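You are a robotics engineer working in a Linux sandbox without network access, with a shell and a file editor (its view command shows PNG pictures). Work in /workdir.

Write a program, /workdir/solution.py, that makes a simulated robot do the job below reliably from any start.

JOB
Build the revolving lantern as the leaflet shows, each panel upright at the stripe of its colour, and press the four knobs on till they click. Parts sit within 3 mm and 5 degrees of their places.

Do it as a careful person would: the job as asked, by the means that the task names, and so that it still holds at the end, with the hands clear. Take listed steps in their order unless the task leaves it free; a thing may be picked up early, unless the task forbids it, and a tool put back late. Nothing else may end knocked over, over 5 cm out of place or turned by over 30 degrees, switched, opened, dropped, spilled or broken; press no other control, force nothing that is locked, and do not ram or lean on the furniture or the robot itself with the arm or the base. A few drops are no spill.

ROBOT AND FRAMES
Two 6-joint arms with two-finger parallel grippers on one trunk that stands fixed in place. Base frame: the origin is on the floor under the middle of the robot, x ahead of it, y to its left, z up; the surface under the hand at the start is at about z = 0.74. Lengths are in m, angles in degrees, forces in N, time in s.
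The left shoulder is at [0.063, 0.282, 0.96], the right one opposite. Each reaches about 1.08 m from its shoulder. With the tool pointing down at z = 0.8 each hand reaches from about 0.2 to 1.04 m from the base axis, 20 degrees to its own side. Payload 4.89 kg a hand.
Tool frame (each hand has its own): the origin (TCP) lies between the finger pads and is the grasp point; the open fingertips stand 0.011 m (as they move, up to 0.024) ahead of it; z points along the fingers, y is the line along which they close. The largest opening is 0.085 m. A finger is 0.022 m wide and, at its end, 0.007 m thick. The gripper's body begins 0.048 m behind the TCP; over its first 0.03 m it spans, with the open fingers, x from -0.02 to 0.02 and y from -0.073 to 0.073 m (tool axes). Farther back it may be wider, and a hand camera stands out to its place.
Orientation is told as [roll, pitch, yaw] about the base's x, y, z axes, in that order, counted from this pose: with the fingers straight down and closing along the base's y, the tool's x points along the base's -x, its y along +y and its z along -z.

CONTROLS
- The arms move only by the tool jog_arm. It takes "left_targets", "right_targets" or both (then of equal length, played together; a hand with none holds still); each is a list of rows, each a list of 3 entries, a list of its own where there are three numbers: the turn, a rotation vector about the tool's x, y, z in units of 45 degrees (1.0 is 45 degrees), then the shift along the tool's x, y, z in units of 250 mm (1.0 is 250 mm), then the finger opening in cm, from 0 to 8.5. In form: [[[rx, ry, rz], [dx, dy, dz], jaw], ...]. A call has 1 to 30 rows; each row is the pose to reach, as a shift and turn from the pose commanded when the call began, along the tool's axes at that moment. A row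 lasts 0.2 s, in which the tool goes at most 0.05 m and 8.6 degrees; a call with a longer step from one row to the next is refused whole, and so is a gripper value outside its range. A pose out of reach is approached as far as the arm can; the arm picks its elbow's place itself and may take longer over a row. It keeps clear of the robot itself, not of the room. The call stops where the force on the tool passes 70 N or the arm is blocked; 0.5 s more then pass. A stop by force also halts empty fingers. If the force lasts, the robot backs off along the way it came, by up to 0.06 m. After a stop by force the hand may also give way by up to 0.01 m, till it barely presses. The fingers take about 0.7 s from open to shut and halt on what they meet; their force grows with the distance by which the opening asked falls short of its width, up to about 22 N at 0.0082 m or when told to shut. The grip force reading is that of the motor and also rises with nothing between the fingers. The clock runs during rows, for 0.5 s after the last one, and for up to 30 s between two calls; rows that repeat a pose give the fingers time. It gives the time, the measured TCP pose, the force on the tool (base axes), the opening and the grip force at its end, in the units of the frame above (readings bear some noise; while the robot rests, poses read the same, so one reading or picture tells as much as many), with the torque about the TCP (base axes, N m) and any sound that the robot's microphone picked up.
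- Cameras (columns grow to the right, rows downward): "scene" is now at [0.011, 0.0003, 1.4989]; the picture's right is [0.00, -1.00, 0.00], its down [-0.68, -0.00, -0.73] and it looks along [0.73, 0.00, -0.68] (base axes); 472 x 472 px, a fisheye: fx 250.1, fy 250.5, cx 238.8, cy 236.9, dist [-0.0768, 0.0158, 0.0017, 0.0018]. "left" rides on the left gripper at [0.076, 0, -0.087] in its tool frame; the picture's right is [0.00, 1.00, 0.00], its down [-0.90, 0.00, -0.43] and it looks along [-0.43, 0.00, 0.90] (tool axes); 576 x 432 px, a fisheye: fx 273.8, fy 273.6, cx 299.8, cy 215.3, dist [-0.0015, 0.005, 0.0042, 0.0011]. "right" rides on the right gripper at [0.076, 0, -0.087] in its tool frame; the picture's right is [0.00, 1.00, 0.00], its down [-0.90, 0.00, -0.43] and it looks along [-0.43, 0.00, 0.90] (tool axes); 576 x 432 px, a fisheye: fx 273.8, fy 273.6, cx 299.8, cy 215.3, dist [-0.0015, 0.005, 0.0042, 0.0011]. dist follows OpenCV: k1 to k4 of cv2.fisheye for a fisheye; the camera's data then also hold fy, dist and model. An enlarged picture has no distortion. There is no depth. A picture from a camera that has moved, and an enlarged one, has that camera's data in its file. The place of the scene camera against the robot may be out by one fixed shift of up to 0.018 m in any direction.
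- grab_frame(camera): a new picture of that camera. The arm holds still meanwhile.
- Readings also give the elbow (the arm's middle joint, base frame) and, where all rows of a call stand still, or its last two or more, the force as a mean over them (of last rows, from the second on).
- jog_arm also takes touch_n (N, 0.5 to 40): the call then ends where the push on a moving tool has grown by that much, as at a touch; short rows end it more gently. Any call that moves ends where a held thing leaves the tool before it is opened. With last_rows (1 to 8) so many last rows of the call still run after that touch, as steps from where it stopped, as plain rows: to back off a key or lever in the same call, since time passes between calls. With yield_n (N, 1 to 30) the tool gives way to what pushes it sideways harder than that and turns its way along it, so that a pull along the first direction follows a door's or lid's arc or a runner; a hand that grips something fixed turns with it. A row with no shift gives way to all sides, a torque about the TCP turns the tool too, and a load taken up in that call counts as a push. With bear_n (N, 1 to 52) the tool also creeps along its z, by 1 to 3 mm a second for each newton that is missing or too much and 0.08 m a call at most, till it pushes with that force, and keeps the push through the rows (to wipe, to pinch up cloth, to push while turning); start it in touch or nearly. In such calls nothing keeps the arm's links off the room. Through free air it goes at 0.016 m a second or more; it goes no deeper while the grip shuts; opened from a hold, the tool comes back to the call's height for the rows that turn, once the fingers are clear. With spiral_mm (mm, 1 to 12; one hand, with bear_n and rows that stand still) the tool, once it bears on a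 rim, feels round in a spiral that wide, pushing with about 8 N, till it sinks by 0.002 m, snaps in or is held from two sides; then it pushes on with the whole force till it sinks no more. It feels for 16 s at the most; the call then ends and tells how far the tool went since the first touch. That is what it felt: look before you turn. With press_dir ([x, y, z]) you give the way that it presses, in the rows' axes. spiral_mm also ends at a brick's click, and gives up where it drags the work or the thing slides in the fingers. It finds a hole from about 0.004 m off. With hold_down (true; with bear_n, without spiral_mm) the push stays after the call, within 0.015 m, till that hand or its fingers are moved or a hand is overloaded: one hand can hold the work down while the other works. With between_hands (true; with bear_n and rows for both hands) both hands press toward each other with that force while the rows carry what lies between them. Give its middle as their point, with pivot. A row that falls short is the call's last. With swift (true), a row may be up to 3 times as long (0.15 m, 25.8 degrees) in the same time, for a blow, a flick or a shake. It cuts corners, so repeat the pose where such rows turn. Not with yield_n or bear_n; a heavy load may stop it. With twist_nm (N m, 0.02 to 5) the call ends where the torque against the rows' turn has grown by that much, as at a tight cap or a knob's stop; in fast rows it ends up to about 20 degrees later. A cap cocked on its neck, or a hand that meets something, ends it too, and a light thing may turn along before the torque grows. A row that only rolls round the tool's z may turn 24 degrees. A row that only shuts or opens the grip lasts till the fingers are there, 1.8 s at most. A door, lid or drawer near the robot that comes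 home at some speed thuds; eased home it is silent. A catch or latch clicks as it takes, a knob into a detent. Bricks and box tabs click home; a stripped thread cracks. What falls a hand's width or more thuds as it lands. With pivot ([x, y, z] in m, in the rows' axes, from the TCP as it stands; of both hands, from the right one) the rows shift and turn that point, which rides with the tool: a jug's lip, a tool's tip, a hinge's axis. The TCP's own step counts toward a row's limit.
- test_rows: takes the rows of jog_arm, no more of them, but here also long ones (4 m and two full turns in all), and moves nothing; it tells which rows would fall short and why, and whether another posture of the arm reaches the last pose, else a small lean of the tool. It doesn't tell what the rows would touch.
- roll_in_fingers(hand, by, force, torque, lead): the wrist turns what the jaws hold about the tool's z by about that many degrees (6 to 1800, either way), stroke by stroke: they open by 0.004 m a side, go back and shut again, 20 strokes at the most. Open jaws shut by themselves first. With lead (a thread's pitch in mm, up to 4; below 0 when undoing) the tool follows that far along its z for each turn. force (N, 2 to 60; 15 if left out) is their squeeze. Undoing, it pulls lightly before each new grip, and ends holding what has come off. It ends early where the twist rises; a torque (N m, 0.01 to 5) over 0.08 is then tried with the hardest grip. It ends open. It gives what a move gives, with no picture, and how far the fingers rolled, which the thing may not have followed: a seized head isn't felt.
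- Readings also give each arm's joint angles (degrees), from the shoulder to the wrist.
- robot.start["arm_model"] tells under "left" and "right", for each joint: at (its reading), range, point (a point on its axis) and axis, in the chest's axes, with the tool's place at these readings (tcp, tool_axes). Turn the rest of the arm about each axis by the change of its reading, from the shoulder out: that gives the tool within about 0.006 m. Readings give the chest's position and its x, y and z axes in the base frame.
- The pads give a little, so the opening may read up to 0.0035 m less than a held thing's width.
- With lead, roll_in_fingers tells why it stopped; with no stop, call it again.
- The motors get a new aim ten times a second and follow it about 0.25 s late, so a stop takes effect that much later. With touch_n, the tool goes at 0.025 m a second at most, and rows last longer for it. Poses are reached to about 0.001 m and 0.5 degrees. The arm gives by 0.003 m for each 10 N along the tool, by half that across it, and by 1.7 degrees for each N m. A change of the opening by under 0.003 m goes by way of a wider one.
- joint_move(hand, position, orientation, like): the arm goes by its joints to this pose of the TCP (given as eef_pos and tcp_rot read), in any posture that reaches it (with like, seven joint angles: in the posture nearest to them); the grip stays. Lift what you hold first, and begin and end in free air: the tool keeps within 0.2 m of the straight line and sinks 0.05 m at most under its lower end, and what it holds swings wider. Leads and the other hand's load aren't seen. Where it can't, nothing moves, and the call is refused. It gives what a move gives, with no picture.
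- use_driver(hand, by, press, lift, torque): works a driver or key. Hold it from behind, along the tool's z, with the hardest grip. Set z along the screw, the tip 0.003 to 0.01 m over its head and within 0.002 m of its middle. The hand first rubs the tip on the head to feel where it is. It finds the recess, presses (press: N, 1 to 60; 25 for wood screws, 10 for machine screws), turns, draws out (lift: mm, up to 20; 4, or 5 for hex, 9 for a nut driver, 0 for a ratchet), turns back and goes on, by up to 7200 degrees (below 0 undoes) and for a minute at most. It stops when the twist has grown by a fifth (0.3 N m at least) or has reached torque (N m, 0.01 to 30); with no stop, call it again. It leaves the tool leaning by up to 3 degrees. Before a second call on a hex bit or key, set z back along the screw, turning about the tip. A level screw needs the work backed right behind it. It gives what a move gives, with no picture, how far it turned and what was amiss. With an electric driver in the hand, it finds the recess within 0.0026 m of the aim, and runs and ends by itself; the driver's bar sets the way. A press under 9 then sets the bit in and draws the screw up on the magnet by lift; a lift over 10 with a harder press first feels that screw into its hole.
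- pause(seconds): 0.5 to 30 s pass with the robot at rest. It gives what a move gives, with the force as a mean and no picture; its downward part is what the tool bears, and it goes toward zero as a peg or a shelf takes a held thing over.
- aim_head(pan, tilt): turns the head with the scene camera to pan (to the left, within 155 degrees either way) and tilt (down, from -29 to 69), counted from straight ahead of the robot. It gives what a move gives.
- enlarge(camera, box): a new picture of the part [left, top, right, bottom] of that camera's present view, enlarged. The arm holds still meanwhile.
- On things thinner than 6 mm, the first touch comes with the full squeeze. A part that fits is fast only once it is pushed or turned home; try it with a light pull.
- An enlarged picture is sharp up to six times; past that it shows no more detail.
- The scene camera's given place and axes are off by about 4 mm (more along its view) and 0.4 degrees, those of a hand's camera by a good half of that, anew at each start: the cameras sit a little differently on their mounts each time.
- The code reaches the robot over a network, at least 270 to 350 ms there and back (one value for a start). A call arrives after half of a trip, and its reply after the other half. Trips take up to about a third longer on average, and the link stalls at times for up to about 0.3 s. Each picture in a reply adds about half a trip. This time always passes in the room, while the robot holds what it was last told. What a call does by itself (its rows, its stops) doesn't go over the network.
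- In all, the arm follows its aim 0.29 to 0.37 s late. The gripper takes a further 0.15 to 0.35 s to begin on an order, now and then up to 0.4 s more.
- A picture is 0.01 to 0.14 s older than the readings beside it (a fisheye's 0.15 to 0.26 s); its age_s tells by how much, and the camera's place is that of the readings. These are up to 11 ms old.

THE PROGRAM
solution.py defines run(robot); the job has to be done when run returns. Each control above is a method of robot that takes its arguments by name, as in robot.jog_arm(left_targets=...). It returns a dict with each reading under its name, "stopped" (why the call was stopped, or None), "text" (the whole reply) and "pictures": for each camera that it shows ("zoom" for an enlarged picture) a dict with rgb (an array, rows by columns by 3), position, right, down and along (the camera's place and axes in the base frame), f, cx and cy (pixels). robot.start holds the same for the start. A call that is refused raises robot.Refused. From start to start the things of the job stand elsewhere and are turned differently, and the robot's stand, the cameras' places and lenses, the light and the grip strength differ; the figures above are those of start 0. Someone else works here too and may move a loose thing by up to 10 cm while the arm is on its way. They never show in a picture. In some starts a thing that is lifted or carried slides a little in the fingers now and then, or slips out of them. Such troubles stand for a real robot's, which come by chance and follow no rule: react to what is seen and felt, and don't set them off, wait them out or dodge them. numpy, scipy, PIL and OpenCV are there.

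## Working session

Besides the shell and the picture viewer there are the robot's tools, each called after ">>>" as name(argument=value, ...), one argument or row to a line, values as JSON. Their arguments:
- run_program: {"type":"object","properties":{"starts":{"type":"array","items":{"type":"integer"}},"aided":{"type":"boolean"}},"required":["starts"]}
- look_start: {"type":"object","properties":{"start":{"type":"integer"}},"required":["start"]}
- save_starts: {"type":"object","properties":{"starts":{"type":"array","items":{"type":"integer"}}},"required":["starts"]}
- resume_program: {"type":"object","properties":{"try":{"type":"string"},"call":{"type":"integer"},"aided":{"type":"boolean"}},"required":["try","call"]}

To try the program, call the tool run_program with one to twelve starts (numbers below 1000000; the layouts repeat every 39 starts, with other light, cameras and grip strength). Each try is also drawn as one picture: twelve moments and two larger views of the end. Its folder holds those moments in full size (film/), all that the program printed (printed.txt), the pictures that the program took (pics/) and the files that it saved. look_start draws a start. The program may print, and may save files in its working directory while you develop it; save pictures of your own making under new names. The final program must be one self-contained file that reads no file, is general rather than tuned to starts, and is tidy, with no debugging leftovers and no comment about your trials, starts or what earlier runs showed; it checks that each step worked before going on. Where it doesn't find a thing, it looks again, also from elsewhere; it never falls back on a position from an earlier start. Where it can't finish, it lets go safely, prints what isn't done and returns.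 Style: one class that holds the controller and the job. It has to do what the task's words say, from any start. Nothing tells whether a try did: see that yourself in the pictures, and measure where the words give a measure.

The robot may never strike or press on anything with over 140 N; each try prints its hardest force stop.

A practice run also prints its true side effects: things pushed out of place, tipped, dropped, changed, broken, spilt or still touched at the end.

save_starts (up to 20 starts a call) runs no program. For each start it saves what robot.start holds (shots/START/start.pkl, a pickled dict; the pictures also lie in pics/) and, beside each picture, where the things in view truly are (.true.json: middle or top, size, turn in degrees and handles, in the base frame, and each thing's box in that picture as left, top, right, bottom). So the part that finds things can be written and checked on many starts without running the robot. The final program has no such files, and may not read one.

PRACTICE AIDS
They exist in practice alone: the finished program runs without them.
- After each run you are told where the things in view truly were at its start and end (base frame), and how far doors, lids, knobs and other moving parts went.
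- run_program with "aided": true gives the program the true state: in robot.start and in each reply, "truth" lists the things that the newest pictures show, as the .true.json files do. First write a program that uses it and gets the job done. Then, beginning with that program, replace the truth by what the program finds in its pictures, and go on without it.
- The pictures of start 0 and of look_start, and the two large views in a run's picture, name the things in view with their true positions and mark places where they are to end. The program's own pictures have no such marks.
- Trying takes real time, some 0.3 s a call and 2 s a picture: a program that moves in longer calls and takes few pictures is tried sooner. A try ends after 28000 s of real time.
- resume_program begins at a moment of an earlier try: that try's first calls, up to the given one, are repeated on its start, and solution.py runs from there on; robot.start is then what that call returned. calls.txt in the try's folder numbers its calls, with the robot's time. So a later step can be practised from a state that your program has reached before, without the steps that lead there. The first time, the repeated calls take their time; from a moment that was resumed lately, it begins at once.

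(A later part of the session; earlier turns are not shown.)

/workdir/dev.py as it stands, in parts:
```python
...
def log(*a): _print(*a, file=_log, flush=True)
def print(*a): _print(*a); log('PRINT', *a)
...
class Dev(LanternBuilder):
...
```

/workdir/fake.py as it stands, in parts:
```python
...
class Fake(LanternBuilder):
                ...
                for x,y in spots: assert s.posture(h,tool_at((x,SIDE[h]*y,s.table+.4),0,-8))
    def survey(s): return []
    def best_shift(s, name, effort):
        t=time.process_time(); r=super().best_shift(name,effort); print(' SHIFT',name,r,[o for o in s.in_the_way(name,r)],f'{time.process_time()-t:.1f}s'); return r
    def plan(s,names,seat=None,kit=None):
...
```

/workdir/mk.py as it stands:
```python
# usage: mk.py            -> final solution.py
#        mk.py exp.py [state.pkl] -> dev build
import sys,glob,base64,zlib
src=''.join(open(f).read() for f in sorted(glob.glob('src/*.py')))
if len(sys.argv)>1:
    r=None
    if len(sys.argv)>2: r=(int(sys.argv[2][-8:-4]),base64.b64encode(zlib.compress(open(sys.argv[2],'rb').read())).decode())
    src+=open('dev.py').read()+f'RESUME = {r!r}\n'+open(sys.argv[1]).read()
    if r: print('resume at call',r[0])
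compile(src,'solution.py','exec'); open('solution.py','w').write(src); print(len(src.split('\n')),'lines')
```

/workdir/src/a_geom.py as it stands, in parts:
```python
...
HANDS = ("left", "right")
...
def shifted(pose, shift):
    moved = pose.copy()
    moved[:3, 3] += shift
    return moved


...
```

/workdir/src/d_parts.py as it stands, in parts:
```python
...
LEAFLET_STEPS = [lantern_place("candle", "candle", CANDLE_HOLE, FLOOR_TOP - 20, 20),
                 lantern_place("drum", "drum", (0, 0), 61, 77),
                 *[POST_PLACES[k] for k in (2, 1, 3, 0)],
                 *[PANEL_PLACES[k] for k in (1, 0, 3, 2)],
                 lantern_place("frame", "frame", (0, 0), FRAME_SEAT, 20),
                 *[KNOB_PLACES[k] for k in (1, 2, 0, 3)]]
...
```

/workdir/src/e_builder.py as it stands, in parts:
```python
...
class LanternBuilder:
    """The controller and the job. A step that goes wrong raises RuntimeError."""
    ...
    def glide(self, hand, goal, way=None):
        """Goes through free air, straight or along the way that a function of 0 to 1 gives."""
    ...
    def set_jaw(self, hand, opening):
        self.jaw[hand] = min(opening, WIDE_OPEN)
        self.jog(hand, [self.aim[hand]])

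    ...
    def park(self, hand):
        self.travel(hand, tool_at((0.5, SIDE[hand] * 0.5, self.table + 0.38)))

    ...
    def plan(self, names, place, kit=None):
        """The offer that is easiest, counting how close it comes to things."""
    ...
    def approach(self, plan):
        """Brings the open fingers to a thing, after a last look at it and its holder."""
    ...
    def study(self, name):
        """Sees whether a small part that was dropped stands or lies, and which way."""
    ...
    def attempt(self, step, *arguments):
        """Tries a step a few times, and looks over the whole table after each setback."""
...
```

```bash
cd /workdir; sed -n 520,1029p src/e_builder.py
```

```text
        self.glide(hand, backed(goal, STAND_OFF - 0.015))
        if self.feel(hand, backed(goal, 0.003), 5):
            self.glide(hand, backed(self.aim[hand], STAND_OFF))
            raise RuntimeError(f"something is in the way of {plan.name}")
        if self.feel(hand, goal, 3, 0.001):
            self.glide(hand, shifted(self.aim[hand], 0.0015 * Z))

    def grasp(self, plan):
        self.approach(plan)
        self.set_jaw(plan.hand, 0)
        if not 0.4 * plan.kit.width < self.gap(plan.hand) < plan.kit.width + 0.002:
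            self.let_go(plan.hand, plan.kit.opening)
            self.note_astray(plan.name)
            raise RuntimeError(f"the fingers missed {plan.name}")

    def let_go(self, hand, opening):
        self.load[hand] = None
        self.set_jaw(hand, opening)
        self.feel(hand, backed(self.aim[hand], 0.035), 8)
        self.glide(hand, backed(self.aim[hand], STAND_OFF - 0.035))

    def place_of(self, name):
        """The place in which a thing stands."""
        thing = self.things[name]
        frame = self.things[thing.holder].pose if thing.holder else np.eye(4)
        return place_in(thing.holder, inverse(frame) @ righting(thing) @ thing.pose, thing.sunk)

    def note_astray(self, name):
        """Marks a part that is not where it should be as one that may have fallen."""
        thing = self.things[name]
        if thing.kind in HANDLING:
            thing.fall = thing.fall or Record(pose=thing.pose, place=self.place_of(name))
            thing.holder, thing.sunk = None, 0

    def pick_up(self, plan):
        """Lifts a part straight up out of what it stands in; the plan becomes the hand's load."""
        self.grasp(plan)
        hand, thing, place = plan.hand, self.things[plan.name], self.place_of(plan.name)
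        start = righting(thing) @ self.tool(hand)
        if thing.holder != "floor" and lean_of(place.seat) < 0.1:
            thing.home = place
        thing.holder, thing.fall = "hand", None
        plan.in_hand, plan.gap, self.load[hand] = inverse(plan.grip), self.gap(hand), plan
        if self.feel(hand, self.raised(hand, start, thing.sunk + 0.012, LIFT), 15):
            self.feel(hand, start, 3)
            self.leave(plan, place)
            raise RuntimeError(f"{plan.name} does not come free")

    def look_at(self, holder, name):
        """Shots of a part and its holder from both hands, made to agree on the holder."""
        shots = self.look(HANDS, self.outline([holder or name, name]))
        if holder and not self.confirm(holder, shots):
            raise RuntimeError(f"the {holder} is not where it was")
        for shot in shots if holder else ():
            fit = self.fit(holder, [shot], (0.5, 0.5, 0, 0, 0, 0))
            if fit.match > GOOD_MATCH:
                shot.pose = self.things[holder].pose @ inverse(fit.pose) @ shot.pose
        return shots

    def measure(self, load, place):
        """Measures a place, and how the part lies in the hand; it may have slid or swung."""
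        shots = self.look_at(place.holder, load.name)
        self.check_loads()
        tool, pose = self.tool(load.hand), self.things[load.name].pose
        shows = ROUND if self.things[load.name].kind == "knob" else 1
        fit = self.fit(load.name, shots, IN_HAND * shows, tool)
        slid = best_of(self.fit(load.name, shots, SLID * shows, tool, shifted(pose, -drop * MM * Z))
                       for drop in SLIDES)
        fit = slid if slid.match > fit.match + 0.04 else fit
        if fit.match > GOOD_MATCH:
            load.in_hand, self.things[load.name].pose = inverse(tool) @ fit.pose, fit.pose

    def seated(self, load, place):
        """The tool's pose when the part that it holds sits in a place."""
        return self.seat(place) @ load.turn @ inverse(load.in_hand)

    def hover(self, load, place):
        """The tool's pose with the part that it holds well above a place."""
        return self.raised(load.hand, self.seated(load, place), place.entry + 0.008,
                           place.entry + load.kit.hover + 0.02)

    def present(self, load, place):
        """Carries the held part over a place, where both hands' cameras see it."""
        self.move_in(load.hand, self.hover(load, place))
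        if place.holder == "floor":
            self.station(OTHER[load.hand])

    def regrip(self, load):
        """Stands a panel that has slid on the table and moves the loosened fingers down it."""
        hand, body, obstacles = load.hand, self.body(load.kit.opening), self.obstacles([load.name])
        for spot in self.free_spots(load.name, turns=range(0, 360, 45)):
            held, wanted = spot @ inverse(load.in_hand), spot @ load.grip
            above = shifted(held, 0.03 * Z)
            if all(self.room(hand, pose, body, obstacles) > 0.015 for pose in (above, wanted)):
                self.move_in(hand, above)
                if self.feel(hand, shifted(held, -0.01 * Z), 2.5, 0.002):
                    self.set_jaw(hand, load.kit.width + 0.003)
                    self.feel(hand, wanted, 4, 0.002)
                    self.set_jaw(hand, 0)
                    load.in_hand = inverse(load.grip)
                return self.glide(hand, shifted(self.aim[hand], 0.03 * Z))

    def line_up(self, load, place):
        """Brings the held part to just above a place; tells whether it got there."""
        hand, thing = load.hand, self.things[load.name]
        for count in range(6):
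            self.measure(load, place)
            goal = shifted(self.seated(load, place), (place.entry + 0.007) * Z)
            slip = load.in_hand @ load.grip
            loose = thing.kind == "panel" and count < 3 and (
                gap_between(slip, NOWHERE) > 0.014 or turn_between(slip, NOWHERE) > 14)
            wanted = carry(goal @ load.in_hand, SHAPES[thing.kind].skeleton)
            if abs(wanted - self.outline([load.name])).max() < 0.003 and not loose:
                return True
            rise = (self.hover(load, place) - self.aim[hand])[2, 3]
            if rise > 0.005:
                self.feel(hand, self.raised(hand, self.aim[hand], 0, rise), 15)
            if loose:
                self.regrip(load)
                self.present(load, place)
            else:
                self.travel(hand, self.hover(load, place))
                self.feel(hand, goal, 3)
        return False

    def enter(self, load, place, peck):
        """Feels the held part a little way into a place; tells whether all of its foot went in."""
        thing, entry = self.things[load.name], place.entry
        seated, cocked = shifted(self.seated(load, place), np.array([*peck, 0]) * MM), 0
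        self.glide(load.hand, shifted(seated, (entry + 0.003) * Z))
        self.feel(load.hand, shifted(seated, (entry - 0.005) * Z), 2.5, 0.001)
        if thing.kind == "panel":
            self.measure(load, place)
            cocked = abs(thing.pose[2, 1]) * SHAPES["panel"].solids[0].half[1]
        return self.height(load.name, place) + cocked < max(entry - 0.0015, place.play)

    def may_go_to(self, load, place):
        """A part that has slid until the fingers hold it by a thinner end is not built in."""
        return place.holder != "floor" or self.gap(load.hand) > load.gap - 0.0012

    def insert(self, load, place):
        """Lines the held part up over a place and feels it in; tells whether it got there."""
        hand, self.clicked = load.hand, False
        if self.may_go_to(load, place):
            self.present(load, place)
        for peck in PECKS:
            if not self.may_go_to(load, place) or not self.line_up(load, place):
                break
            if self.enter(load, place, peck) and self.lower(load, place):
                return True
            rise = place.entry + 0.007 - self.height(load.name, place)
            self.feel(hand, shifted(self.aim[hand], rise * Z), 15)
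        return False

    def lower(self, load, place):
        """Slides a part that has entered its place down to its seat; tells whether it got there.

        A knob that is on its pin but does not click is let loose for a moment, to sit straight.
        """
        hand, force = load.hand, 3
        while force <= load.kit.push:
            height = self.height(load.name, place)
            if height < 0.006:
                drop, pace = height + 0.003 + 0.0007 * force, 0.001
            else:
                drop, pace = min(height - 0.003, 0.04), 0.003 if force == 3 else 0.002
            touched = self.feel(hand, shifted(self.aim[hand], -drop * Z), force, pace)
            left = self.height(load.name, place)
            if self.clicked if place.kind == "knob" else left < place.play:
                return True
            force += 1.5 if touched or height < 0.006 else 0
            sideways = np.array(self.readings[f"{hand}_ft_force"]) * (1, 1, 0)
            if np.linalg.norm(sideways) > 2:
                self.glide(hand, shifted(self.aim[hand], 0.0003 * sideways))
            if place.kind == "knob" and force == 6 and left < 0.003:
                self.set_jaw(hand, load.kit.release)
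                self.set_jaw(hand, 0)
        return self.clicked

    def leave(self, load, place):
        """Lets go of a part that stands in a place."""
        self.things[load.name].holder, self.things[load.name].sunk = place.holder, place.entry
        self.let_go(load.hand, load.kit.release)
        self.open_wide(load.hand)

    def note_fall(self, load):
        """Opens the fingers; until it is seen again, the part is taken to be where it came from."""
        thing = self.things[load.name]
        thing.fall = Record(pose=thing.pose, place=load.place)
        thing.pose = self.seat(thing.home)
        self.leave(load, thing.home)

    def set_down(self, load):
        """Puts a part in its place outside the lantern, or else rests it on what is there.

        Unless it is in a holder it may topple, so it is marked for another look.
        """
        if not self.insert(load, load.place):
            self.feel(load.hand, shifted(self.aim[load.hand], -0.03 * Z), 2.5, 0.002)
            self.note_fall(load)
            raise RuntimeError(f"{load.name} could not be set down in its place")
        self.leave(load, load.place)
        thing = self.things[load.name]
        thing.pose = self.seat(load.place) @ load.turn
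        if not thing.holder:
            thing.fall = Record(pose=thing.pose, place=load.place)

    def put_back(self, load):
        load.place, load.turn = self.things[load.name].home, np.eye(4)
        self.set_down(load)

    def free_spots(self, name, taken=(), turns=(0,)):
        """Poses for a part on the table, clear of things and the solids taken; the best first."""
        thing, area = self.things[name], self.work_area
        ticks = [np.arange(-half, half + MM, 0.02) for half in area.half[:2]]
        poses = np.array([pose_at(carry(area.pose, (x, y, 0)), yaw_of(thing.pose) + turn)
                          for x, y, turn in product(*ticks, turns)])
        foot = np.unique(skeleton(SHAPES[thing.kind].solids, 0.03) * (1, 1, 0), axis=0)
        feet = (foot @ poses[:, :3, :3].swapaxes(1, 2) + poses[:, None, :3, 3]).reshape(-1, 3)
        room, outside = [distance(feet, solids).reshape(len(poses), -1)
                         for solids in ([*self.solids(self.others(name)), *taken], [area])]
        free = (room.min(1) > 0.04) & (outside.max(1) < 0.025)
        if not free.any():
            raise RuntimeError(f"there is no free spot for {name}")
        cost = (np.linalg.norm((poses - thing.pose)[:, :2, 3], axis=1)
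                - 2 * np.minimum(room.min(1), 0.08) + 2 * np.maximum(poses[:, 0, 3] - 0.82, 0))
        return poses[free][cost[free].argsort()]

    def colour_of(self, name):
        return self.things[name].colour or OWN_COLOUR.get(self.things[name].kind)

    def fit_fallen(self, name, shots, guesses):
        """The best fit of a part near any of the guesses, by its edges and its colour."""
        form = SHAPES[self.things[name].kind]
        fits = [self.fit(name, shots, FALLEN, guess @ pose_at(form.middle), guess)
                for guess in guesses]
        for fit in fits:
            fit.match *= colour_share(form, fit.pose, shots, self.colour_of(name)) ** 0.5
        return best_of(fits)

    def search_fallen(self, name):
        """Finds how a large part that was dropped has come to rest, near where it fell."""
        thing = self.things[name]
        form, colour = SHAPES[thing.kind], self.colour_of(name)
        spot = carry(thing.fall.pose, form.middle)
        spot[2] = self.table + np.clip(0.6 * (thing.fall.pose[2, 3] - self.table), 0.06, 0.12)
        shots, signs = self.close_shots(hand_for(spot), spot, SEARCH_VIEWS), []
        others = self.solids(self.others(name))
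        alike = self.solids(other for other, like in self.things.items() if other != name and (
            colour in (self.colour_of(other), *SHAPES[like.kind].colours)))
        for shot in shots:
            add_colours(shot, self.table)
            sign = np.maximum(shot.colours[colour], 0.4 - 0.4 * uncovered(shot, others, self.table))
            signs.append((sign - 0.4) * shot.open * uncovered(shot, alike, self.table))
        near = [solid for solid in others if gap_between(solid.pose, pose_at(spot)) < 0.2]
        place = thing.fall.place
        guesses = [self.seat(place), self.seat(thing.home or place), thing.fall.pose]
        guesses += search_space(form, shots, signs, thing.fall.pose, self.table, near, 3)
        fit = self.fit_fallen(name, shots, guesses)
        if thing.kind == "post" and lean_of(fit.pose) > 8:
            ends = [fit.pose, fit.pose @ pose_at(2 * form.middle, roll=180)]
            fit = self.fit_fallen(name, shots, [
                turn_to_grooves(end @ pose_at(yaw=roll), shots)
                for end in ends for roll in (0, 22, 45, 68)])
        fit = self.fit_fallen(name, shots, [fit.pose])
        if fit.match < GOOD_MATCH:
            raise RuntimeError(f"{name} is not in sight")
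        thing.pose = turn_to_grooves(fit.pose, shots) if thing.kind == "post" else fit.pose
        thing.fall.pose = thing.pose
        if place.holder == "floor" and gap_between(thing.pose, self.seat(place)) < 0.008:
            thing.holder, thing.sunk = place.holder, place.entry

    def study(self, name):
        """Sees whether a small part that was dropped stands or lies, and which way."""
        thing = self.things[name]
        spot = np.r_[self.outline([name]).mean(0)[:2], self.table]
        shots = self.close_shots(hand_for(spot), spot, SEARCH_VIEWS[:3], self.outline([name]))
        guesses = [pose_at(spot)] + [lying(thing.kind, spot, yaw) for yaw in range(0, 360, 30)]
        fit = best_of(self.fit(name, shots, guess=guess) for guess in guesses)
        fit = self.fit(name, shots, guess=fit.pose)
        if fit.match < GOOD_MATCH:
            raise RuntimeError(f"{name} is not where it was")
        thing.pose = fit.pose
        if thing.kind == "candle" and lean_of(fit.pose) > 45:
            ends = [fit.pose, fit.pose @ pose_at(2 * SHAPES["candle"].middle, pitch=180)]
            thing.pose = max(ends, key=lambda pose: fit_shape(
                SHAPES["wick"], pose, shots, (0.3, 0.3, 0, 0, 0, 0)).match)

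    def plan_righting(self, name):
        """A plan that sets a lying part upright, or else lays it with its top toward the robot."""
        spots, kind = self.free_spots(name)[:, :3, 3], self.things[name].kind
        for spot in spots[::len(spots) // 4 + 1]:
            if kind in SMALL:
                ways = [(pose_at(spot + 0.006 * Z), RIGHTING[kind])] + [
                    (lying(kind, spot, yaw), TURNING[kind]) for yaw in (180, 140, -140, 100, -100)]
            else:
                ways = [(pose_at(spot, yaw), RIGHTING[kind]) for yaw in range(0, 360, 45)]
            for pose, kit in ways:
                with suppress(RuntimeError):
                    return self.plan([name], place_in(None, pose), kit)
        raise RuntimeError(f"no hand can set {name} upright")

    def recover(self, name):
        """Finds a part that was dropped, and stands it up if it cannot be used as it lies."""
        thing = self.things[name]
        for _ in range(4):
            (self.study if thing.kind in SMALL else self.search_fallen)(name)
            if lean_of(thing.pose) < 8 or thing.kind not in RIGHTING:
                thing.fall = None
                return
            load = self.plan_righting(name)
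            self.pick_up(load)
            self.set_down(load)
        raise RuntimeError(f"{name} does not stay upright")

    def sits(self, name, place, shots):
        """Whether the shots show a part in its place."""
        thing, seat = self.things[name], self.seat(place)
        if not self.confirm(name, shots, SEATED):
            return False
        thing.pose[2, 3] = max(thing.pose[2, 3], seat[2, 3])
        period = SHAPES[thing.kind].period
        twist = wrap(yaw_of(thing.pose) - yaw_of(seat), period) if period else 0
        return gap_between(thing.pose, seat) < 0.0025 and max(lean_of(thing.pose), abs(twist)) < 4

    # ------------------------------------------------------------------- bringing things in reach

    def in_the_way(self, name, shift):
        """The things that something would run into or hem in if it were slid by a shift."""
        outline = self.outline([name, *self.contents(name)])
        outline = outline[outline[:, 2] < self.table + 0.04]
        steps = np.linspace(0, 1, int(np.linalg.norm(shift) / 0.01) + 2)
        swept = np.concatenate([outline + share * shift for share in steps])
        return [other for other, thing in self.things.items() if other != name and not thing.holder
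                and clearance(swept, self.solids([other])) + 0.001
                < clearance(outline, self.solids([other]), 0.036 if thing.kind in SMALL else 0.007)]

    def best_shift(self, name, effort):
        """The shift toward the robot that best trades its length against the effort after it."""
        start = self.things[name].pose
        best, least = np.zeros(3), min(effort(), 20)
        for length, bearing in product(np.arange(0.01, 0.16, 0.01), (0, 8, -8, 15, -15)):
            shift = -length * (start @ pose_at(yaw=bearing))[:3, 0]
            cost = 0.3 + length / 0.05 + abs(bearing) / 30
            if cost < least:
                cost += sum(0.7 if self.things[other].kind in SMALL else np.inf
                            for other in self.in_the_way(name, shift))
            if cost < least:
                self.relocate(name, shifted(start, shift))
                least, best = min((least, best), (cost + effort(), shift), key=lambda pair: pair[0])
                self.relocate(name, start)
        return best

    def set_aside(self, name):
        """Moves a small part out of the lanes in which the floor and the rack may be drawn."""
        taken = [solid for slider, length in product(DRAWING, (0.08, 0.16))
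                 for solid in placed(self.things[slider].pose @ pose_at((-length, 0, 0)),
                                     SHAPES[slider].solids)]
        load = self.plan([name], place_in(None, pose_at(self.free_spots(name, taken)[0, :3, 3])))
        self.pick_up(load)
        self.set_down(load)

    def slide(self, name, plan, shift, slack=0.0):
        """Slides the floor or the rack along the table, and notes how far it went."""
        hand, start = plan.hand, self.things[name].pose
        begin = self.tool(hand)
        self.feel(hand, shifted(self.aim[hand], shift + slack * unit(shift)), 35, 0.003)
        went = (self.tool(hand) - begin)[:3, 3] * (1, 1, 0)
        self.relocate(name, shifted(start, went - slack * unit(shift)))
        if slack:
            self.glide(hand, shifted(self.aim[hand], -slack * unit(shift)))
        self.let_go(hand, plan.kit.opening)
        self.open_wide(hand)
        found = self.confirm(name, self.look([hand], self.outline([name])), DRAGGED)
        self.drawn[name] = self.drawn.get(name, 0) + (self.things[name].pose - start)[:3, 3]
        if not found or gap_between(self.things[name].pose, shifted(start, shift)) > 0.02:
            raise RuntimeError(f"the {name} did not slide as far as it should")

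    def draw_nearer(self, name, handle, effort):
        """Draws the floor or the rack toward the robot by a handle, if that is of use."""
        self.put_in_order()
        shift = self.best_shift(name, effort)
        if not shift.any():
            return
        for other in self.in_the_way(name, shift):
            self.set_aside(other)
        goal = place_in(None, shifted(self.things[handle].pose, shift))
        plan = self.plan([handle], goal, DRAWING[name])
        self.grasp(plan)
        self.slide(name, plan, shift)

    def ease(self, name, pose, rise):
        """The effort of the easiest grip on a part at a pose, for the hand on the part's side."""
        thing = self.things[name]
        stances = self.stances(hand_for(thing.pose[:3, 3]), HANDLING[thing.kind], pose, rise)
        return min((stance.effort for stance in stances), default=np.inf)

    def bring_rack_in_reach(self):
        """Allows for the farthest panel to tip away from the robot in its slot."""
        panels = sorted(self.contents("rack"), key=lambda name: self.things[name].pose[0, 3])
        farthest, yaw = self.things[panels[-1]], wrap(yaw_of(self.things["rack"].pose), 180)
        self.draw_nearer("rack", panels[0], lambda: 2 * self.ease(
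            panels[-1], pose_at(farthest.pose[:3, 3], yaw, RACK_LEAN), LIFT))

    def bring_floor_in_reach(self):
        self.draw_nearer("floor", "floor", lambda: 2 * max(
            self.ease(self.parts_for(place)[0], self.seat(place),
                      place.entry + HANDLING[place.kind].hover) for place in FARTHEST_PLACES))

    def shove_back(self, name):
        """Returns the floor or the rack to where it stood before it was drawn nearer."""
        if np.linalg.norm(self.drawn[name]) > 0.025:
            goal = place_in(None, shifted(self.things[name].pose, -self.drawn[name]))
            plan = self.plan([name], goal, SHOVING[name])
            self.approach(plan)
            self.slide(name, plan, -self.drawn[name], SHOVE_GAP * MM)

    # ----------------------------------------------------------------------------------- the job

    def take_stock(self):
        """Finds all things. The leaflet stands behind the floor, and the table runs across."""
        floor = self.things["floor"].pose
        self.fixtures = placed(floor, [block((240, 400), 280, (0, 340))])
        self.work_area, = placed(floor, [block((-180, 100), 560, 10)])
        missing = self.survey()
        if missing:
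            raise RuntimeError(f"not in sight: {', '.join(missing)}")

    def empty_hands(self, but_for=None):
        for load in self.load.values():
            if load and load.place is not but_for:
                self.put_back(load)

    def put_in_order(self, place=None):
        """Puts back what is held and not meant for the place, and sees to what has fallen."""
        self.empty_hands(place)
        for name, thing in self.things.items():
            if thing.fall and not thing.holder and not any(self.load.values()):
                self.recover(name)

    def check_in(self, name, place):
        """Counts a part as built in if it is seen to sit in its place, or was heard to click."""
        if self.sits(name, place, self.look_at("floor", name)) or self.clicked:
            self.built[place.title], self.things[name].fall, self.clicked = name, None, False
        return place.title in self.built

    def mount(self, place):
        """Brings a part to its place in the lantern and makes sure that it sits there."""
        self.put_in_order(place)
        names = self.parts_for(place)
        left_in = [name for name in names if self.things[name].holder == "floor"]
        if left_in:
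            for hand in HANDS:
                self.station(hand)
            if self.check_in(left_in[0], place):
                return
        load = self.load["left"] or self.load["right"]
        if not load:
            load = self.plan(left_in or names, place)
            self.pick_up(load)
        if not self.insert(load, place):
            self.put_back(load)
            raise RuntimeError(f"{load.name} does not go into its place")
        self.leave(load, place)
        if not self.check_in(load.name, place):
            raise RuntimeError(f"{load.name} does not sit in its place")

    def attempt(self, step, *arguments):
        """Tries a step a few times, and looks over the whole table after each setback."""
        for count in range(ATTEMPTS):
            try:
                if count:
                    self.survey()
                return step(*arguments)
            except (RuntimeError, ValueError, self.robot.Refused) as setback:
                print(f"Setback: {setback}.")
                self.setbacks += 1
        raise RuntimeError(f"the step '{step.__name__.replace('_', ' ')}' failed again and again")

    def build(self):
        for step in (self.calibrate, self.take_stock, self.bring_rack_in_reach,
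                     self.bring_floor_in_reach):
            self.attempt(step)
        for place in LEAFLET_STEPS:
            if place.kind == "panel" and self.contents("rack"):
                with suppress(RuntimeError):
                    self.attempt(self.bring_rack_in_reach)
            self.attempt(self.mount, place)

    def tidy_up(self):
        """Sets down what is held, returns what was drawn nearer and takes the hands away."""
        steps = [(self.empty_hands,)] + [(self.shove_back, name) for name in list(self.drawn)[::-1]]
        for step in steps + [(self.park, hand) for hand in HANDS]:
            try:
                self.attempt(*step)
            except RuntimeError as trouble:
                print(f"Not done: {trouble}.")

    def do_job(self):
        try:
            self.build()
        except RuntimeError as trouble:
            print(f"Giving up: {trouble}.")
        self.tidy_up()
        missing = [place.title for place in LEAFLET_STEPS if place.title not in self.built]
        print(f"Not built in: {', '.join(missing)}." if missing else "The lantern is built.")


def run(robot):
    LanternBuilder(robot).do_job()
```

```bash
cd /workdir; cat src/d_parts.py; cat dev.py; cat xall.py; cat xs.py; cat mix.py
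```

```text
# ------------------------------------------------------------------------------------- handling

TILTS = (0, -10, 10, -18, 18, -25, 25, -30, 30, -35, 35, -42, 42, -50, 50)
ANY_YAW, QUARTERS = range(0, 360, 20), range(0, 360, 90)
STAND_OFF, LIFT = 0.075, 0.07
LINK_RADIUS, TALLEST = 0.055, 0.197
SMALL = ("knob", "candle")
OWN_COLOUR = {"candle": "wax", "drum": "yellow", "post": "tan", "frame": "red", "knob": "yellow"}
ATTEMPTS = 5
NOWHERE = pose_at()

# Where the tool stands (x, y) for wide shots of the table, in a first round and in later ones.
OVERVIEW_SPOTS = (((0.76, 0.46), (0.74, 0.12)), ((0.7, 0.6), (0.8, 0.28), (0.64, 0.06)),
                  ((0.84, 0.5), (0.62, 0.32), (0.78, 0.04)))
# The tool's bearing, lean and spin, how far right and down the floor is in the picture, the range.
CALIBRATION_VIEWS = ((16, 35, 0, 0, 8, 0.44), (0, 12, 0, 0, -18, 0.26), (0, 20, 50, -20, 0, 0.26),
                     (0, 25, 115, 0, 12, 0.26), (0, 20, -50, 20, 5, 0.26),
                     (0, 25, -115, 0, -12, 0.26), (-25, 25, 0, 0, 5, 0.42))
SEARCH_VIEWS = ((0, 0, 0, 0, -10, 0.28), (40, 40, 0, 0, -10, 0.3), (-40, 40, 0, 0, -10, 0.3),
                (0, 55, 0, 0, -10, 0.3), (0, -10, 130, 0, -10, 0.3))


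def handling(width, low, depth, yaws, spots=((0, 0),), margin=10, push=4, hover=22,
             tilts=TILTS, slid=False):
    """How a thing is held; lengths in millimetres.

    The fingers reach down to one of the heights low, and the spot lies the depth behind their
    tips. They come with the margin to either side. The thing is measured at the hover above its
    place and put in with the push at most, or else it is only slid along the table.
    """
    grips = []
    for yaw, tilt, (along, across), height in product(yaws, tilts, spots, low):
        sine = np.sin(np.radians(tilt))
        tips = np.array([along - depth * sine, across, height + 11 * abs(sine)]) * MM
        pose = pose_at(yaw=yaw) @ backed(tool_at(tips, 0, tilt), fingertip(width * MM))
        grips.append(Record(pose=pose, yaw=yaw, style=(tilt, along, across, height),
                            effort=((abs(tilt) - abs(tilts[0])) / 35) ** 2
                            + 4 * low.index(height)))
    return Record(grips=grips, width=width * MM, opening=(width + 2 * margin) * MM, push=push,
                  release=(width + 2 * min(margin, 4)) * MM, hover=hover * MM, slid=slid)


def lying(kind, spot, yaw):
    """The pose of a part that lies on its side over a spot of the table, its top to a yaw."""
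    form = SHAPES[kind]
    return pose_at(spot + form.solids[0].half[0] * Z, yaw, 90) @ pose_at(-form.middle)


def turning(kind, width):
    """How a small part that lies is held from above: across if there is room, else at any yaw."""
    kit = handling(width, [3], 8, range(0, 360, 15), margin=5, tilts=TILTS[:9])
    for grip in kit.grips:
        grip.pose = inverse(lying(kind, np.zeros(3), 0)) @ grip.pose
        grip.effort += 3 * abs(np.sin(np.radians(grip.yaw)))
        grip.style, grip.yaw = (grip.style, grip.yaw), 0
    return kit


PANEL_SPOTS = ((0, 0), (-15, 0), (15, 0))
HANDLING = {
    "candle": handling(24, [22], 8, ANY_YAW, push=6),
    "drum": handling(14, [73], 8, ANY_YAW, push=6),
    "post": handling(18, [116], 17, QUARTERS, margin=7, push=10, hover=40),
    "panel": handling(4, [100, 116], 15, (90, 270), PANEL_SPOTS, margin=7, push=6),
    "frame": handling(28, [2], 0, QUARTERS, ((0, -CORNER), (0, CORNER))),
    "knob": handling(19, [3], 8, ANY_YAW, push=12),
}
# A panel that leans close to another is pinched by its very edge.
PINCHING = handling(4, [116, 124], 15, (90, 270), PANEL_SPOTS, margin=2.5, push=6, tilts=TILTS[:7])
# A part that lies on its side is set upright, or else first taken out and laid another way.
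RIGHTING = {"knob": handling(19, [-4.5], 0, ANY_YAW, tilts=(-40, 50)),
            "candle": handling(24, [6], 2, ANY_YAW, tilts=(-40, 50)),
            "post": handling(18, [116, 95, 75], 5, QUARTERS, margin=6,
                             tilts=(0, -30, 30, -55, 55, -70, 70, -82, 82))}
TURNING = {"knob": turning("knob", 25), "candle": turning("candle", 42)}
# The floor is drawn by its spindle and the rack by a panel; open fingers shove them back.
DRAWING = {"floor": handling(3.2, [FLOOR_TOP + 4], 10, ANY_YAW, slid=True),
           "rack": handling(4, [100], 15, (90, 270), PANEL_SPOTS, margin=7, slid=True)}
SHOVE_GAP = 12
SHOVING = {name: handling(60, [8], 0, (0,), ((-half - 11 - SHOVE_GAP, 0),), 0,
                          tilts=(-18, -25, -35), slid=True)
           for name, half in (("floor", 90), ("rack", 85))}


def hand_for(spot):
    return "left" if spot[1] > 0 else "right"


def righting(thing):
    """The move that sets a thing upright in its holder."""
    middle = thing.pose @ pose_at(thing.sunk / 2 * Z)
    return pose_at(middle[:3, 3], yaw_of(middle)) @ inverse(middle) if thing.holder else np.eye(4)


def place_in(holder, seat, entry=0.0, kind=None, **details):
    """A seat in a holder's frame, or on the table; a part meets it at the entry above the seat."""
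    return Record(holder=holder, seat=seat, entry=entry, kind=kind,
                  play=0.002 if holder else 0.005, **details)


def lantern_place(title, kind, spot, height, entry, yaw=0, colour=None):
    return place_in("floor", pose_at(np.array([*spot, height]) * MM, yaw), entry * MM,
                    title=title, kind=kind, colour=colour)


CORNER_NAMES = ("red-yellow", "yellow-green", "green-blue", "blue-red")
FRAME_SEAT = FLOOR_TOP - TENON + POST_TOP
POST_PLACES = [lantern_place(f"{name} post", "post", CORNERS[k], FLOOR_TOP - TENON, TENON, 90 * k)
               for k, name in enumerate(CORNER_NAMES)]
PANEL_PLACES = [lantern_place(f"{colour} panel", "panel", quarter_turned([(CORNER, 0)], k)[0],
                              FLOOR_TOP, POST_TOP - TENON, 90 * k, colour)
                for k, colour in enumerate(STRIPES)]
KNOB_PLACES = [lantern_place(f"{name} knob", "knob", CORNERS[k], FRAME_SEAT + 10.5, 9)
               for k, name in enumerate(CORNER_NAMES)]
LEAFLET_STEPS = [lantern_place("candle", "candle", CANDLE_HOLE, FLOOR_TOP - 20, 20),
                 lantern_place("drum", "drum", (0, 0), 61, 77),
                 *[POST_PLACES[k] for k in (2, 1, 3, 0)],
                 *[PANEL_PLACES[k] for k in (1, 0, 3, 2)],
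                 lantern_place("frame", "frame", (0, 0), FRAME_SEAT, 20),
                 *[KNOB_PLACES[k] for k in (1, 2, 0, 3)]]
FARTHEST_PLACES = (PANEL_PLACES[0], POST_PLACES[2], PANEL_PLACES[3])

# How far a thing's pose is in doubt (mm along and degrees about its axes) where it stands, when
# it is looked at again, and in the hand (the tool's axes).
STANDING = {"post": (2, 2, 0, 0.5, 0.5, 3), "panel": (1, 2, 0, 0, 2, 1),
            "candle": (4, 4, 0, 0, 0, 0), "drum": (4, 4, 0, 0, 0, 0), "knob": (4, 4, 0, 0, 0, 0),
            "floor": (3, 3, 0, 0, 0, 1.5), "frame": (4, 4, 0, 0, 0, 2),
            "rack": (4, 4, 0, 0, 0, 2), "post block": (4, 4, 0, 0, 0, 2)}
SEATED = (1, 1, 2, 1.5, 1.5, 2)
DRAGGED = (5, 5, 0, 0, 0, 5)
IN_HAND = (4, 0.4, 4, 0.5, 4, 0.5)
SLID, SLIDES = (4, 0.4, 4, 0.5, 10, 0.5), (0, 10, 20, 30)
ROUND = np.array([1, 1, 1, 1, 0, 1])  # a knob does not show how it leans between the fingers
LYING = (0.5, 3, 3, 8, 8, 0)
FALLEN = (2, 2, 2, 2, 2, 2)
GOOD_MATCH, SURE_MATCH = 0.5, 0.75

# Sideways tries, in millimetres, for a part that lands on the rim of its place.
PECKS = [(0, 0)] * 3 + around(0.7, 4) + around(1.4, 7)


# ================================================================ dev harness
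import pickle, base64, time as _t, traceback, zlib
np.set_printoptions(precision=4, suppress=True, linewidth=170)
_log = open('log.txt', 'w')
_print = print
def log(*a): _print(*a, file=_log, flush=True)
def print(*a): _print(*a); log('PRINT', *a)
class Proxy:
    def __init__(s, robot, n=0): s.r, s.n, s.start, s.Refused, s.time = robot, n, robot.start, robot.Refused, 0
    def __getattr__(s, name):
        def call(**kw):
            r = getattr(s.r, name)(**kw); s.n += 1; s.time = r.get('time', s.time)
            if name == 'jog_arm':
                h = 'left' if 'left_targets' in kw else 'right'
                o = {k: v for k, v in kw.items() if not k.endswith('targets')}
                extra = {k: v for k, v in r.items() if not k.startswith(('left', 'right', 'chest', 'head', 'time', 'text', 'pictures', 'stopped'))}
                log(f"   j{s.n} t{s.time} {h[0]} n{len(kw[h+'_targets'])} {o or ''} p{r[h+'_eef_pos']} r{r[h+'_tcp_rot']} F{r[h+'_ft_force']} T{r[h+'_wrist_torque']} g{r[h+'_finger_gap']}", extra or '', 'STOP ' + r['stopped'][:110] if r['stopped'] else '')
                notes = [l for l in r['text'].split('\n') if not l.startswith(('left', 'right', 'chest', 'head', 'time', 'stopped in'))]
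                if notes: log('   NOTE', notes)
            return r
        return call
def overlay(shot, form, pose):
    im = np.ascontiguousarray(shot.image[:, :, ::-1].astype(np.uint8))
    rows, bold = visible_edges(form, pose, shot)
    if len(rows):
        px, _ = edge_pixels(shot, pose, rows); off, w = find_edges(shot, pose, rows, 1.5)
        for p, b, ww in zip(px, bold, w):
            cv2.circle(im, tuple((p * 16).astype(int).tolist()), 16, ((0, 255, 0) if b else (255, 255, 0)) if ww > .15 else ((255, 0, 255) if b else (255, 0, 0)), -1, cv2.LINE_AA, 4)
    return im
def vec(p): return np.r_[p[:3, 3] * 1000, Rotation.from_matrix(p[:3, :3]).as_rotvec(degrees=True)].round(2).tolist()
class Dev(LanternBuilder):
    def state(s): return {k: v for k, v in s.__dict__.items() if k not in ('robot', 'parts_for')}
    def dump(s, tag):
        st = s.state(); st['readings'] = {k: v for k, v in st['readings'].items() if k != 'pictures'}
        st['lens'] = {h: dict(s.lens[h], rgb=np.zeros((432, 576, 0))) for h in HANDS}
        pickle.dump(st, open(f'{tag}_{s.robot.n:04d}.pkl', 'wb'))
    def look(s, hands, points=None):
        shots = super().look(hands, points)
        for k, (h, sh) in enumerate(zip(hands, shots)): sh.n = s.robot.n - len(hands) + 1 + k; sh.hand = h
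        s.dump('look'); return shots
    def fit(s, name, shots, spread=None, pivot=None, guess=None):
        t = _t.process_time(); f = super().fit(name, shots, spread, pivot, guess)
        if guess is not None and name != 'floor' and len(shots) > 2 and s.things[name].fall: return f
        if not shots or guess is not None and pivot is not None and len(shots) == 2 and spread is not FALLEN: return f
        pass; th = s.things[name]; pv = th.pose if pivot is None else pivot
        log(f"  fit {name} @{shots[0].n} m{f.match:.2f} d{vec(inverse(pv) @ f.pose @ inverse(th.pose) @ pv)} at{f.pose[:3,3]} {_t.process_time()-t:.1f}s")
        if len(shots) <= 2 and guess is None and (len(shots) == 2 or name != "floor"): cv2.imwrite(f"fit_{shots[0].n:04d}_{name.replace(' ', '')}.jpg", np.hstack([overlay(sh, SHAPES[th.kind], f.pose) for sh in shots]), [1, 88])
        return f
    def best_shift(s, name, effort):
        t = _t.process_time(); r = super().best_shift(name, effort); log(' SHIFT', name, r, f'{_t.process_time()-t:.1f}s'); return r
    def survey(s):
        r = super().survey(); log(' SURVEY missing', r); return r
    def search_fallen(s, name):
        s.dump('state'); log(f'== FALLEN {name} call {s.robot.n} t{s.robot.time}'); super().search_fallen(name); t = s.things[name]; log(' FOUND', name, t.holder, vec(t.pose))
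    def regrip(s, load):
        log('PRINT REGRIP', load.name, vec(load.in_hand @ load.grip)); return super().regrip(load)
    def recover(s, name):
        s.dump('state'); log(f'== STANDUP {name} call {s.robot.n} t{s.robot.time}'); return super().recover(name)
    def measure(s, load, place):
        before = load.in_hand; r = super().measure(load, place); log('  inhand', vec(load.in_hand @ inverse(before))); return r
    def plan(s, names, seat=None, kit=None):
        t = _t.process_time(); p = super().plan(names, seat, kit)
        log(' plan', names, p and (p.name, p.hand, tool_angles(p.grip).round(), p.grip[:3, 3], round(yaw_of(p.turn)), np.float64(0)), f'{_t.process_time()-t:.1f}s'); return p
    def route(s, hand, goal, margin=0.018):
        if margin < .018: log('PRINT TIGHT ROUTE', margin)
        t = _t.process_time(); r = super().route(hand, goal, margin); log(f'  route {hand} {len(r)-1} legs {_t.process_time()-t:.1f}s'); return r
    def shove_back(s, name):
        s.dump('state'); log(f'== SHOVE {name} call {s.robot.n} t{s.robot.time}'); return super().shove_back(name)
    def draw_nearer(s, name, *a):
        s.dump('state'); log(f'== DRAW {name} call {s.robot.n} t{s.robot.time}'); return super().draw_nearer(name, *a)
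    def mount(s, place):
        s.dump('state'); log(f'== MOUNT {place.title} call {s.robot.n} t{s.robot.time}'); return super().mount(place)
    def sits(s, name, place, shots):
        ok = super().sits(name, place, shots); log(' VERIFY', name, ok, vec(inverse(s.seat(place)) @ s.things[name].pose)); return ok
_solve = solve_mounts
def solve_mounts(floor, views):
    r = _solve(floor, views); log('CALIB', vec(r[0]), {h: vec(inverse(CAMERA_MOUNT) @ e @ CAMERA_MOUNT) for h, e in r[1].items()}, r[2], len(views)); return r
def upgrade(b):
    b.clicked = False
    b.__dict__.setdefault('setbacks', 0)
    b.__dict__.setdefault('work_area', placed(b.things['floor'].pose @ pose_at(-b.drawn.get('floor', np.zeros(3))), [block((-180, 100), 560, 10)]))
    if isinstance(b.work_area, list): b.work_area = b.work_area[0] if b.work_area else None
    for t in b.things.values(): t.__dict__.setdefault('fall', None); t.__dict__.setdefault('home', None)
    if not hasattr(b, 'drawn'):
        b.drawn = {}
        for t in b.things.values(): t.sunk = {'rack': .018, 'post block': .019}.get(t.holder, 0)
def run(robot):
    if RESUME:
        b = Dev.__new__(Dev); b.__dict__.update(pickle.loads(zlib.decompress(base64.b64decode(RESUME[1])))); upgrade(b); b.robot = Proxy(robot, RESUME[0])
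    else: b = Dev(Proxy(robot))
    try: experiment(b)
    except Exception: log(traceback.format_exc()); print(traceback.format_exc()[-400:])
    b.dump('end')
def experiment(b): b.do_job()
# panels are gripped too shallow on purpose, and the first peck is off; then the frame is dropped over the lantern
def experiment(b):
    approach=LanternBuilder.approach; enter=LanternBuilder.enter
    backs=[.024,.018,.012,.022]; offs=[2.5,0,-2.5,0,2.5,0,-2.5,0]
    def shallow(s,plan):
        approach(s,plan); d=backs.pop(0) if backs else 0; log('PRINT SHALLOW',d); s.glide(plan.hand,backed(s.aim[plan.hand],d))
    def off(s,load,place,peck):
        d=offs.pop(0) if offs else 0; r=enter(s,load,place,np.array(peck)+d*s.seat(place)[:2,1]); log('PRINT ENTER',d,r,round(lean_of(s.things[load.name].pose),1)); return r
    for s in (b.calibrate,b.take_stock,b.bring_rack_in_reach,b.bring_floor_in_reach): b.attempt(s)
    for place in LEAFLET_STEPS[2:6]: b.attempt(b.mount,place)
    Dev.approach=shallow; Dev.enter=off
    for place in LEAFLET_STEPS[6:10]: b.attempt(b.mount,place)
    Dev.approach=approach; Dev.enter=enter
    rng=np.random.default_rng(SEED+int(b.tool('left')[0,3]*1e6)); place=LEAFLET_STEPS[10]
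    for k in range(3):
        b.built.pop('frame',None)
        try:
            load=b.plan(['frame'],place); b.pick_up(load); hand=load.hand
            goal=shifted(b.hover(load,place),np.r_[rng.uniform(-.05,.01),rng.uniform(-.05,.05),0]); b.move_in(hand,goal@pose_at(yaw=rng.uniform(-20,20)))
            log('PRINT DROPPING',vec(inverse(b.seat(place))@b.things['frame'].pose)); b.jaw[hand]=load.kit.width+.006; b.jog(hand,[b.aim[hand]]*3); b.set_jaw(hand,0)
        except RuntimeError as e: log('PRINT lay',e)
        b.survey(); b.attempt(b.mount,place)
    for h in HANDS: b.park(h)
# mix.py k:0,1 s:2 ... -> xm.py (experiment chosen by start)
import sys,pickle,re
import numpy as np
out='import zlib\n'; table={}
for a in sys.argv[1:]:
    e,ss=a.split(':'); out+=open(f'x{e}.py').read().replace('def experiment(',f'def exp_{e}(')
    for k in ss.split(','):
        st=pickle.load(open(f'shots/{k}/start.pkl','rb')); table[tuple(np.round(np.r_[st['left_eef_pos'],st['right_eef_pos']],4).tolist())]=e
out+=f'''
SEED={np.random.randint(1000)}
def experiment(b):
    T={table!r}; here=np.r_[b.readings['left_eef_pos'],b.readings['right_eef_pos']]
    e=T[min(T,key=lambda k:np.linalg.norm(here-k))]; log('PRINT EXP',e); globals()['exp_'+e](b)
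'''
open('xm.py','w').write(out)
```

```bash
cd /workdir; python - <<'E'
s=open('fake.py').read()
if 'def study' not in s:
    s=s.replace("    def survey(s): return []\n","    def survey(s): return []\n    def study(s,name): print('  study',name)\n")
open('fake.py','w').write(s)
E
python mk.py xall.py; (python fake.py q 9 3 > f1.txt 2>&1 &) ; python fake.py q 15 11 > f2.txt 2>&1; sleep 15; cut -c1-220 f1.txt f2.txt
```

```text
2026 lines
== start 9 {'floor': (0.825, -0.0, 0), 'post block': (0.732, -0.286, 17), 'rack': (0.94, 0.217, -11), 'frame': (0.922, -0.319, 58), 'drum': (0.714, 0.195, -163), 'candle': (0.763, -0.557, -166), 'knob 0': (0.658, 0.302, 
 calib views [6, 6] SHIFT rack [0. 0. 0.] [] 0.5s
 SHIFT floor [-0.07 -0.   -0.  ] [] 4.3s
 plan  ('floor', 'left', [-20.0, -30.0, 0.0], 0, 0) 1.1s
 SHIFT rack [-0.1472  0.0286 -0.    ] ['knob 2'] 1.8s
 plan  ('panel 0', 'left', [79.0, 0.0, 0.0], 0, 0) 0.3s
  study knob 2
 SHIFT rack [0. 0. 0.] [] 0.1s
 SHIFT rack [0. 0. 0.] [] 0.1s
 SHIFT rack [0. 0. 0.] [] 0.1s
 plan  ('rack', 'left', [-11.0, -18.0, 0.0], 0, 0) 0.0s
 plan  ('floor', 'right', [0.0, -18.0, 0.0], 0, 0) 0.0s
The lantern is built.
 calls 386 rows 3147 pics 126 26s
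== start 3 {'floor': (0.875, 0.079, 0), 'post block': (0.776, -0.149, 20), 'rack': (0.873, 0.309, 6), 'frame': (1.064, -0.231, -40), 'drum': (0.986, 0.512, 0), 'candle': (0.984, -0.455, 0), 'knob 0': (0.73, 0.348, 0), 'k
 calib views [6, 5] SHIFT rack [-0.0597 -0.0062 -0.    ] ['knob 0'] 1.6s
 plan  ('panel 0', 'left', [-84.0, -0.0, 3.0], 0, 0) 0.2s
  study knob 0
 SHIFT floor [-0.1089 -0.0154 -0.    ] [] 6.6s
 plan  ('floor', 'left', [-20.0, -30.0, -0.0], 0, 0) 0.8s
 SHIFT rack [0. 0. 0.] [] 0.1s
 SHIFT rack [0. 0. 0.] [] 0.1s
 SHIFT rack [0. 0. 0.] [] 0.1s
 SHIFT rack [0. 0. 0.] [] 0.1s
 plan  ('floor', 'left', [0.0, -18.0, -0.0], 0, 0) 0.0s
 plan  ('rack', 'left', [6.0, -18.0, -0.0], 0, 0) 0.0s
The lantern is built.
 calls 390 rows 3135 pics 126 26s
== start 15 {'floor': (0.824, -0.071, 0), 'post block': (0.761, -0.306, 3), 'rack': (0.914, 0.118, -4), 'frame': (0.934, -0.272, -9), 'drum': (1.058, 0.331, 0), 'candle': (0.645, -0.422, 0), 'knob 0': (0.746, 0.412, 0), 
 calib views [6, 6] SHIFT rack [-0.1297  0.0083 -0.    ] ['knob 3'] 1.4s
 plan  ('panel 0', 'left', [-94.0, 0.0, 3.0], 0, 0) 0.3s
  study knob 3
 SHIFT floor [-0.1     0.0001 -0.    ] [] 5.3s
 plan  ('floor', 'right', [20.0, -30.0, -0.0], 0, 0) 1.1s
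 SHIFT rack [0. 0. 0.] [] 0.1s
 SHIFT rack [0. 0. 0.] [] 0.1s
 SHIFT rack [0. 0. 0.] [] 0.1s
 SHIFT rack [0. 0. 0.] [] 0.1s
 plan  ('floor', 'right', [-0.0, -18.0, 0.0], 0, 0) 0.0s
 plan  ('rack', 'left', [-4.0, -18.0, 0.0], 0, 0) 0.0s
The lantern is built.
 calls 395 rows 3217 pics 126 26s
== start 11 {'floor': (0.875, 0.03, 0), 'post block': (0.766, -0.232, 27), 'rack': (0.875, 0.235, 5), 'frame': (1.006, -0.286, -38), 'drum': (0.974, 0.432, 0), 'candle': (0.773, -0.431, 0), 'knob 0': (0.735, 0.464, 0), '
 calib views [6, 6] SHIFT rack [-0.0698 -0.0055 -0.    ] ['knob 2'] 1.4s
 plan  ('panel 0', 'left', [-85.0, -0.0, 3.0], 0, 0) 0.3s
  study knob 2
 SHIFT floor [-0.11  0.   -0.  ] [] 5.2s
 plan  ('floor', 'left', [-20.0, -30.0, 0.0], 0, 0) 0.9s
 SHIFT rack [0. 0. 0.] [] 0.1s
 SHIFT rack [0. 0. 0.] [] 0.1s
 SHIFT rack [0. 0. 0.] [] 0.1s
 SHIFT rack [0. 0. 0.] [] 0.1s
 plan  ('floor', 'left', [-0.0, -18.0, 0.0], 0, 0) 0.0s
 plan  ('rack', 'left', [5.0, -18.0, 0.0], 0, 0) 0.0s
The lantern is built.
 calls 388 rows 3075 pics 126 24s
```

```bash
cd /workdir; cat xp.py; sed -n 1,177p src/b_shapes.py | grep -n -i "post\|POST" | head -30; cat sm.py
```

```text
# posts are carried and dropped on purpose, then recovered and mounted
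def experiment(b):
    rng=np.random.default_rng(int(b.tool('left')[0,3]*1e6))
    for s in (b.calibrate,b.take_stock,b.bring_rack_in_reach,b.bring_floor_in_reach): b.attempt(s)
    for place in LEAFLET_STEPS[2:6]:
        try:
            load=b.plan(b.parts_for(place),place); b.pick_up(load); hand=load.hand; name=load.name
            goal=shifted(between(b.aim[hand],b.hover(load,place),rng.uniform(.1,.7)),[rng.uniform(-.03,.03),0,.05])@pose_at(pitch=rng.uniform(-7,7),roll=rng.uniform(-7,7))
            if gap_between(goal,b.aim[hand])>.03: b.travel(hand,goal)
            log('PRINT DROPPING',name,vec(b.things[name].pose)); b.jaw[hand]=load.kit.width+.006; b.jog(hand,[b.aim[hand]]*3); b.set_jaw(hand,0)
        except RuntimeError as e: log('PRINT lay',e)
        b.survey(); b.parts_for=lambda p: [name]
        try: b.attempt(b.mount,place)
        except RuntimeError as e: print(e); break
        finally: del b.parts_for
    for h in HANDS: b.park(h)
84:FLOOR_TOP, CORNER, TENON, POST_TOP, PIN_TOP = 30, 65, 20, 151, 170
88:POST_SLOTS = (-78, -26, 26, 78)
123:def post_shape():
127:    pin = [(2.7, POST_TOP), (2.7, PIN_TOP - 3.5), (1.2, PIN_TOP), (0, PIN_TOP)]
128:    return shape([block(9, 9, (TENON, POST_TOP)), block(6, 6, (0, TENON)),
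129:                  rod(2.7, (POST_TOP, PIN_TOP))],
130:                 prism(section, TENON, POST_TOP) + prism(rectangle(5.8, 5.8), 0, TENON),
157:    "post": post_shape(),
170:    "post block": holder_shape(30, 105, 30, probes(
# compact per-mount summary of a run
import sys,re
for run in sys.argv[1:]:
    print('####',run); out=''
    for l in open(f'runs/{run}/log.txt'):
        if l.startswith('=='):
            print(out); w=l.split(); out=' '.join(w[2:-3])[:12]+'@'+w[-2]+':'; mode=w[1]
        elif l.startswith(' plan'):
            m=re.search(r"\('([^']*)', '(\w)\w*', array\(\[(.*?)\]\).*float64\((.*?)\)",l); out+=f" {m[2]}{[int(float(x)) for x in m[3].split(',')][1]} c{m[4]}"
        elif l.startswith('PRINT'): out+=' !!'+l[6:].strip().replace('Setback: ','')
        elif l.startswith(' SURVEY'):
            out+=' SV'+l[16:].strip(); 
        elif l.startswith(' VERIFY'):
            v=eval(l[l.index('['):]); out+=f" V{'' if 'True' in l else 'X'}({v[0]:.1f},{v[1]:.1f},{v[2]:.1f})"
        elif l.startswith('   j'):
            if 'STOP' in l:
                tn=re.search(r"touch_n': (?:np.float64.)?([\d.]+)",l); out+=f" T{tn[1] if tn else '?STOP'}"
            if 'heard' in l: out+=' <'+re.search(r"'heard': '(.*?)'",l)[1]+'>'
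        elif l.startswith('  fit') and out and '!!' not in out.split('SV')[-1]:
            m=re.match(r"  fit (.*) @\d+ m([\d.]+) d(\[.*?\])",l); d=eval(m[3])
            if float(m[2])<.62 or max(map(abs,d[:3]))>3 or max(map(abs,d[3:]))>3.5: out+=f" [{m[1]} m{m[2]} {','.join(f'{x:.0f}' for x in d)}]"
    print(out)
```

```bash
cd /workdir; cat > xq.py <<'E'
# posts are gripped by the pin on purpose; a knob too high
def experiment(b):
    for s in (b.calibrate,b.take_stock,b.bring_rack_in_reach,b.bring_floor_in_reach): b.attempt(s)
    todo=[]
    def grasp(s,plan):
        if not todo: return LanternBuilder.grasp(s,plan)
        d=todo.pop(); s.approach(plan); log('PRINT PIN',d); s.glide(plan.hand,shifted(s.aim[plan.hand],d*Z)); s.set_jaw(plan.hand,0); s.fudge=True
    def gap(s,hand):
        if getattr(s,'fudge',False) and sys._getframe(1).f_code.co_name=='pick_up': s.fudge=False; return .0165
        return LanternBuilder.gap(s,hand)
    import sys
    Dev.grasp=grasp; Dev.gap=gap
    for place,d in zip(LEAFLET_STEPS[2:6],(.040,None,.045,None)):
        if d: todo.append(d)
        b.attempt(b.mount,place)
    for h in HANDS: b.park(h)
E
python mk.py xq.py
```

```text
2041 lines
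```

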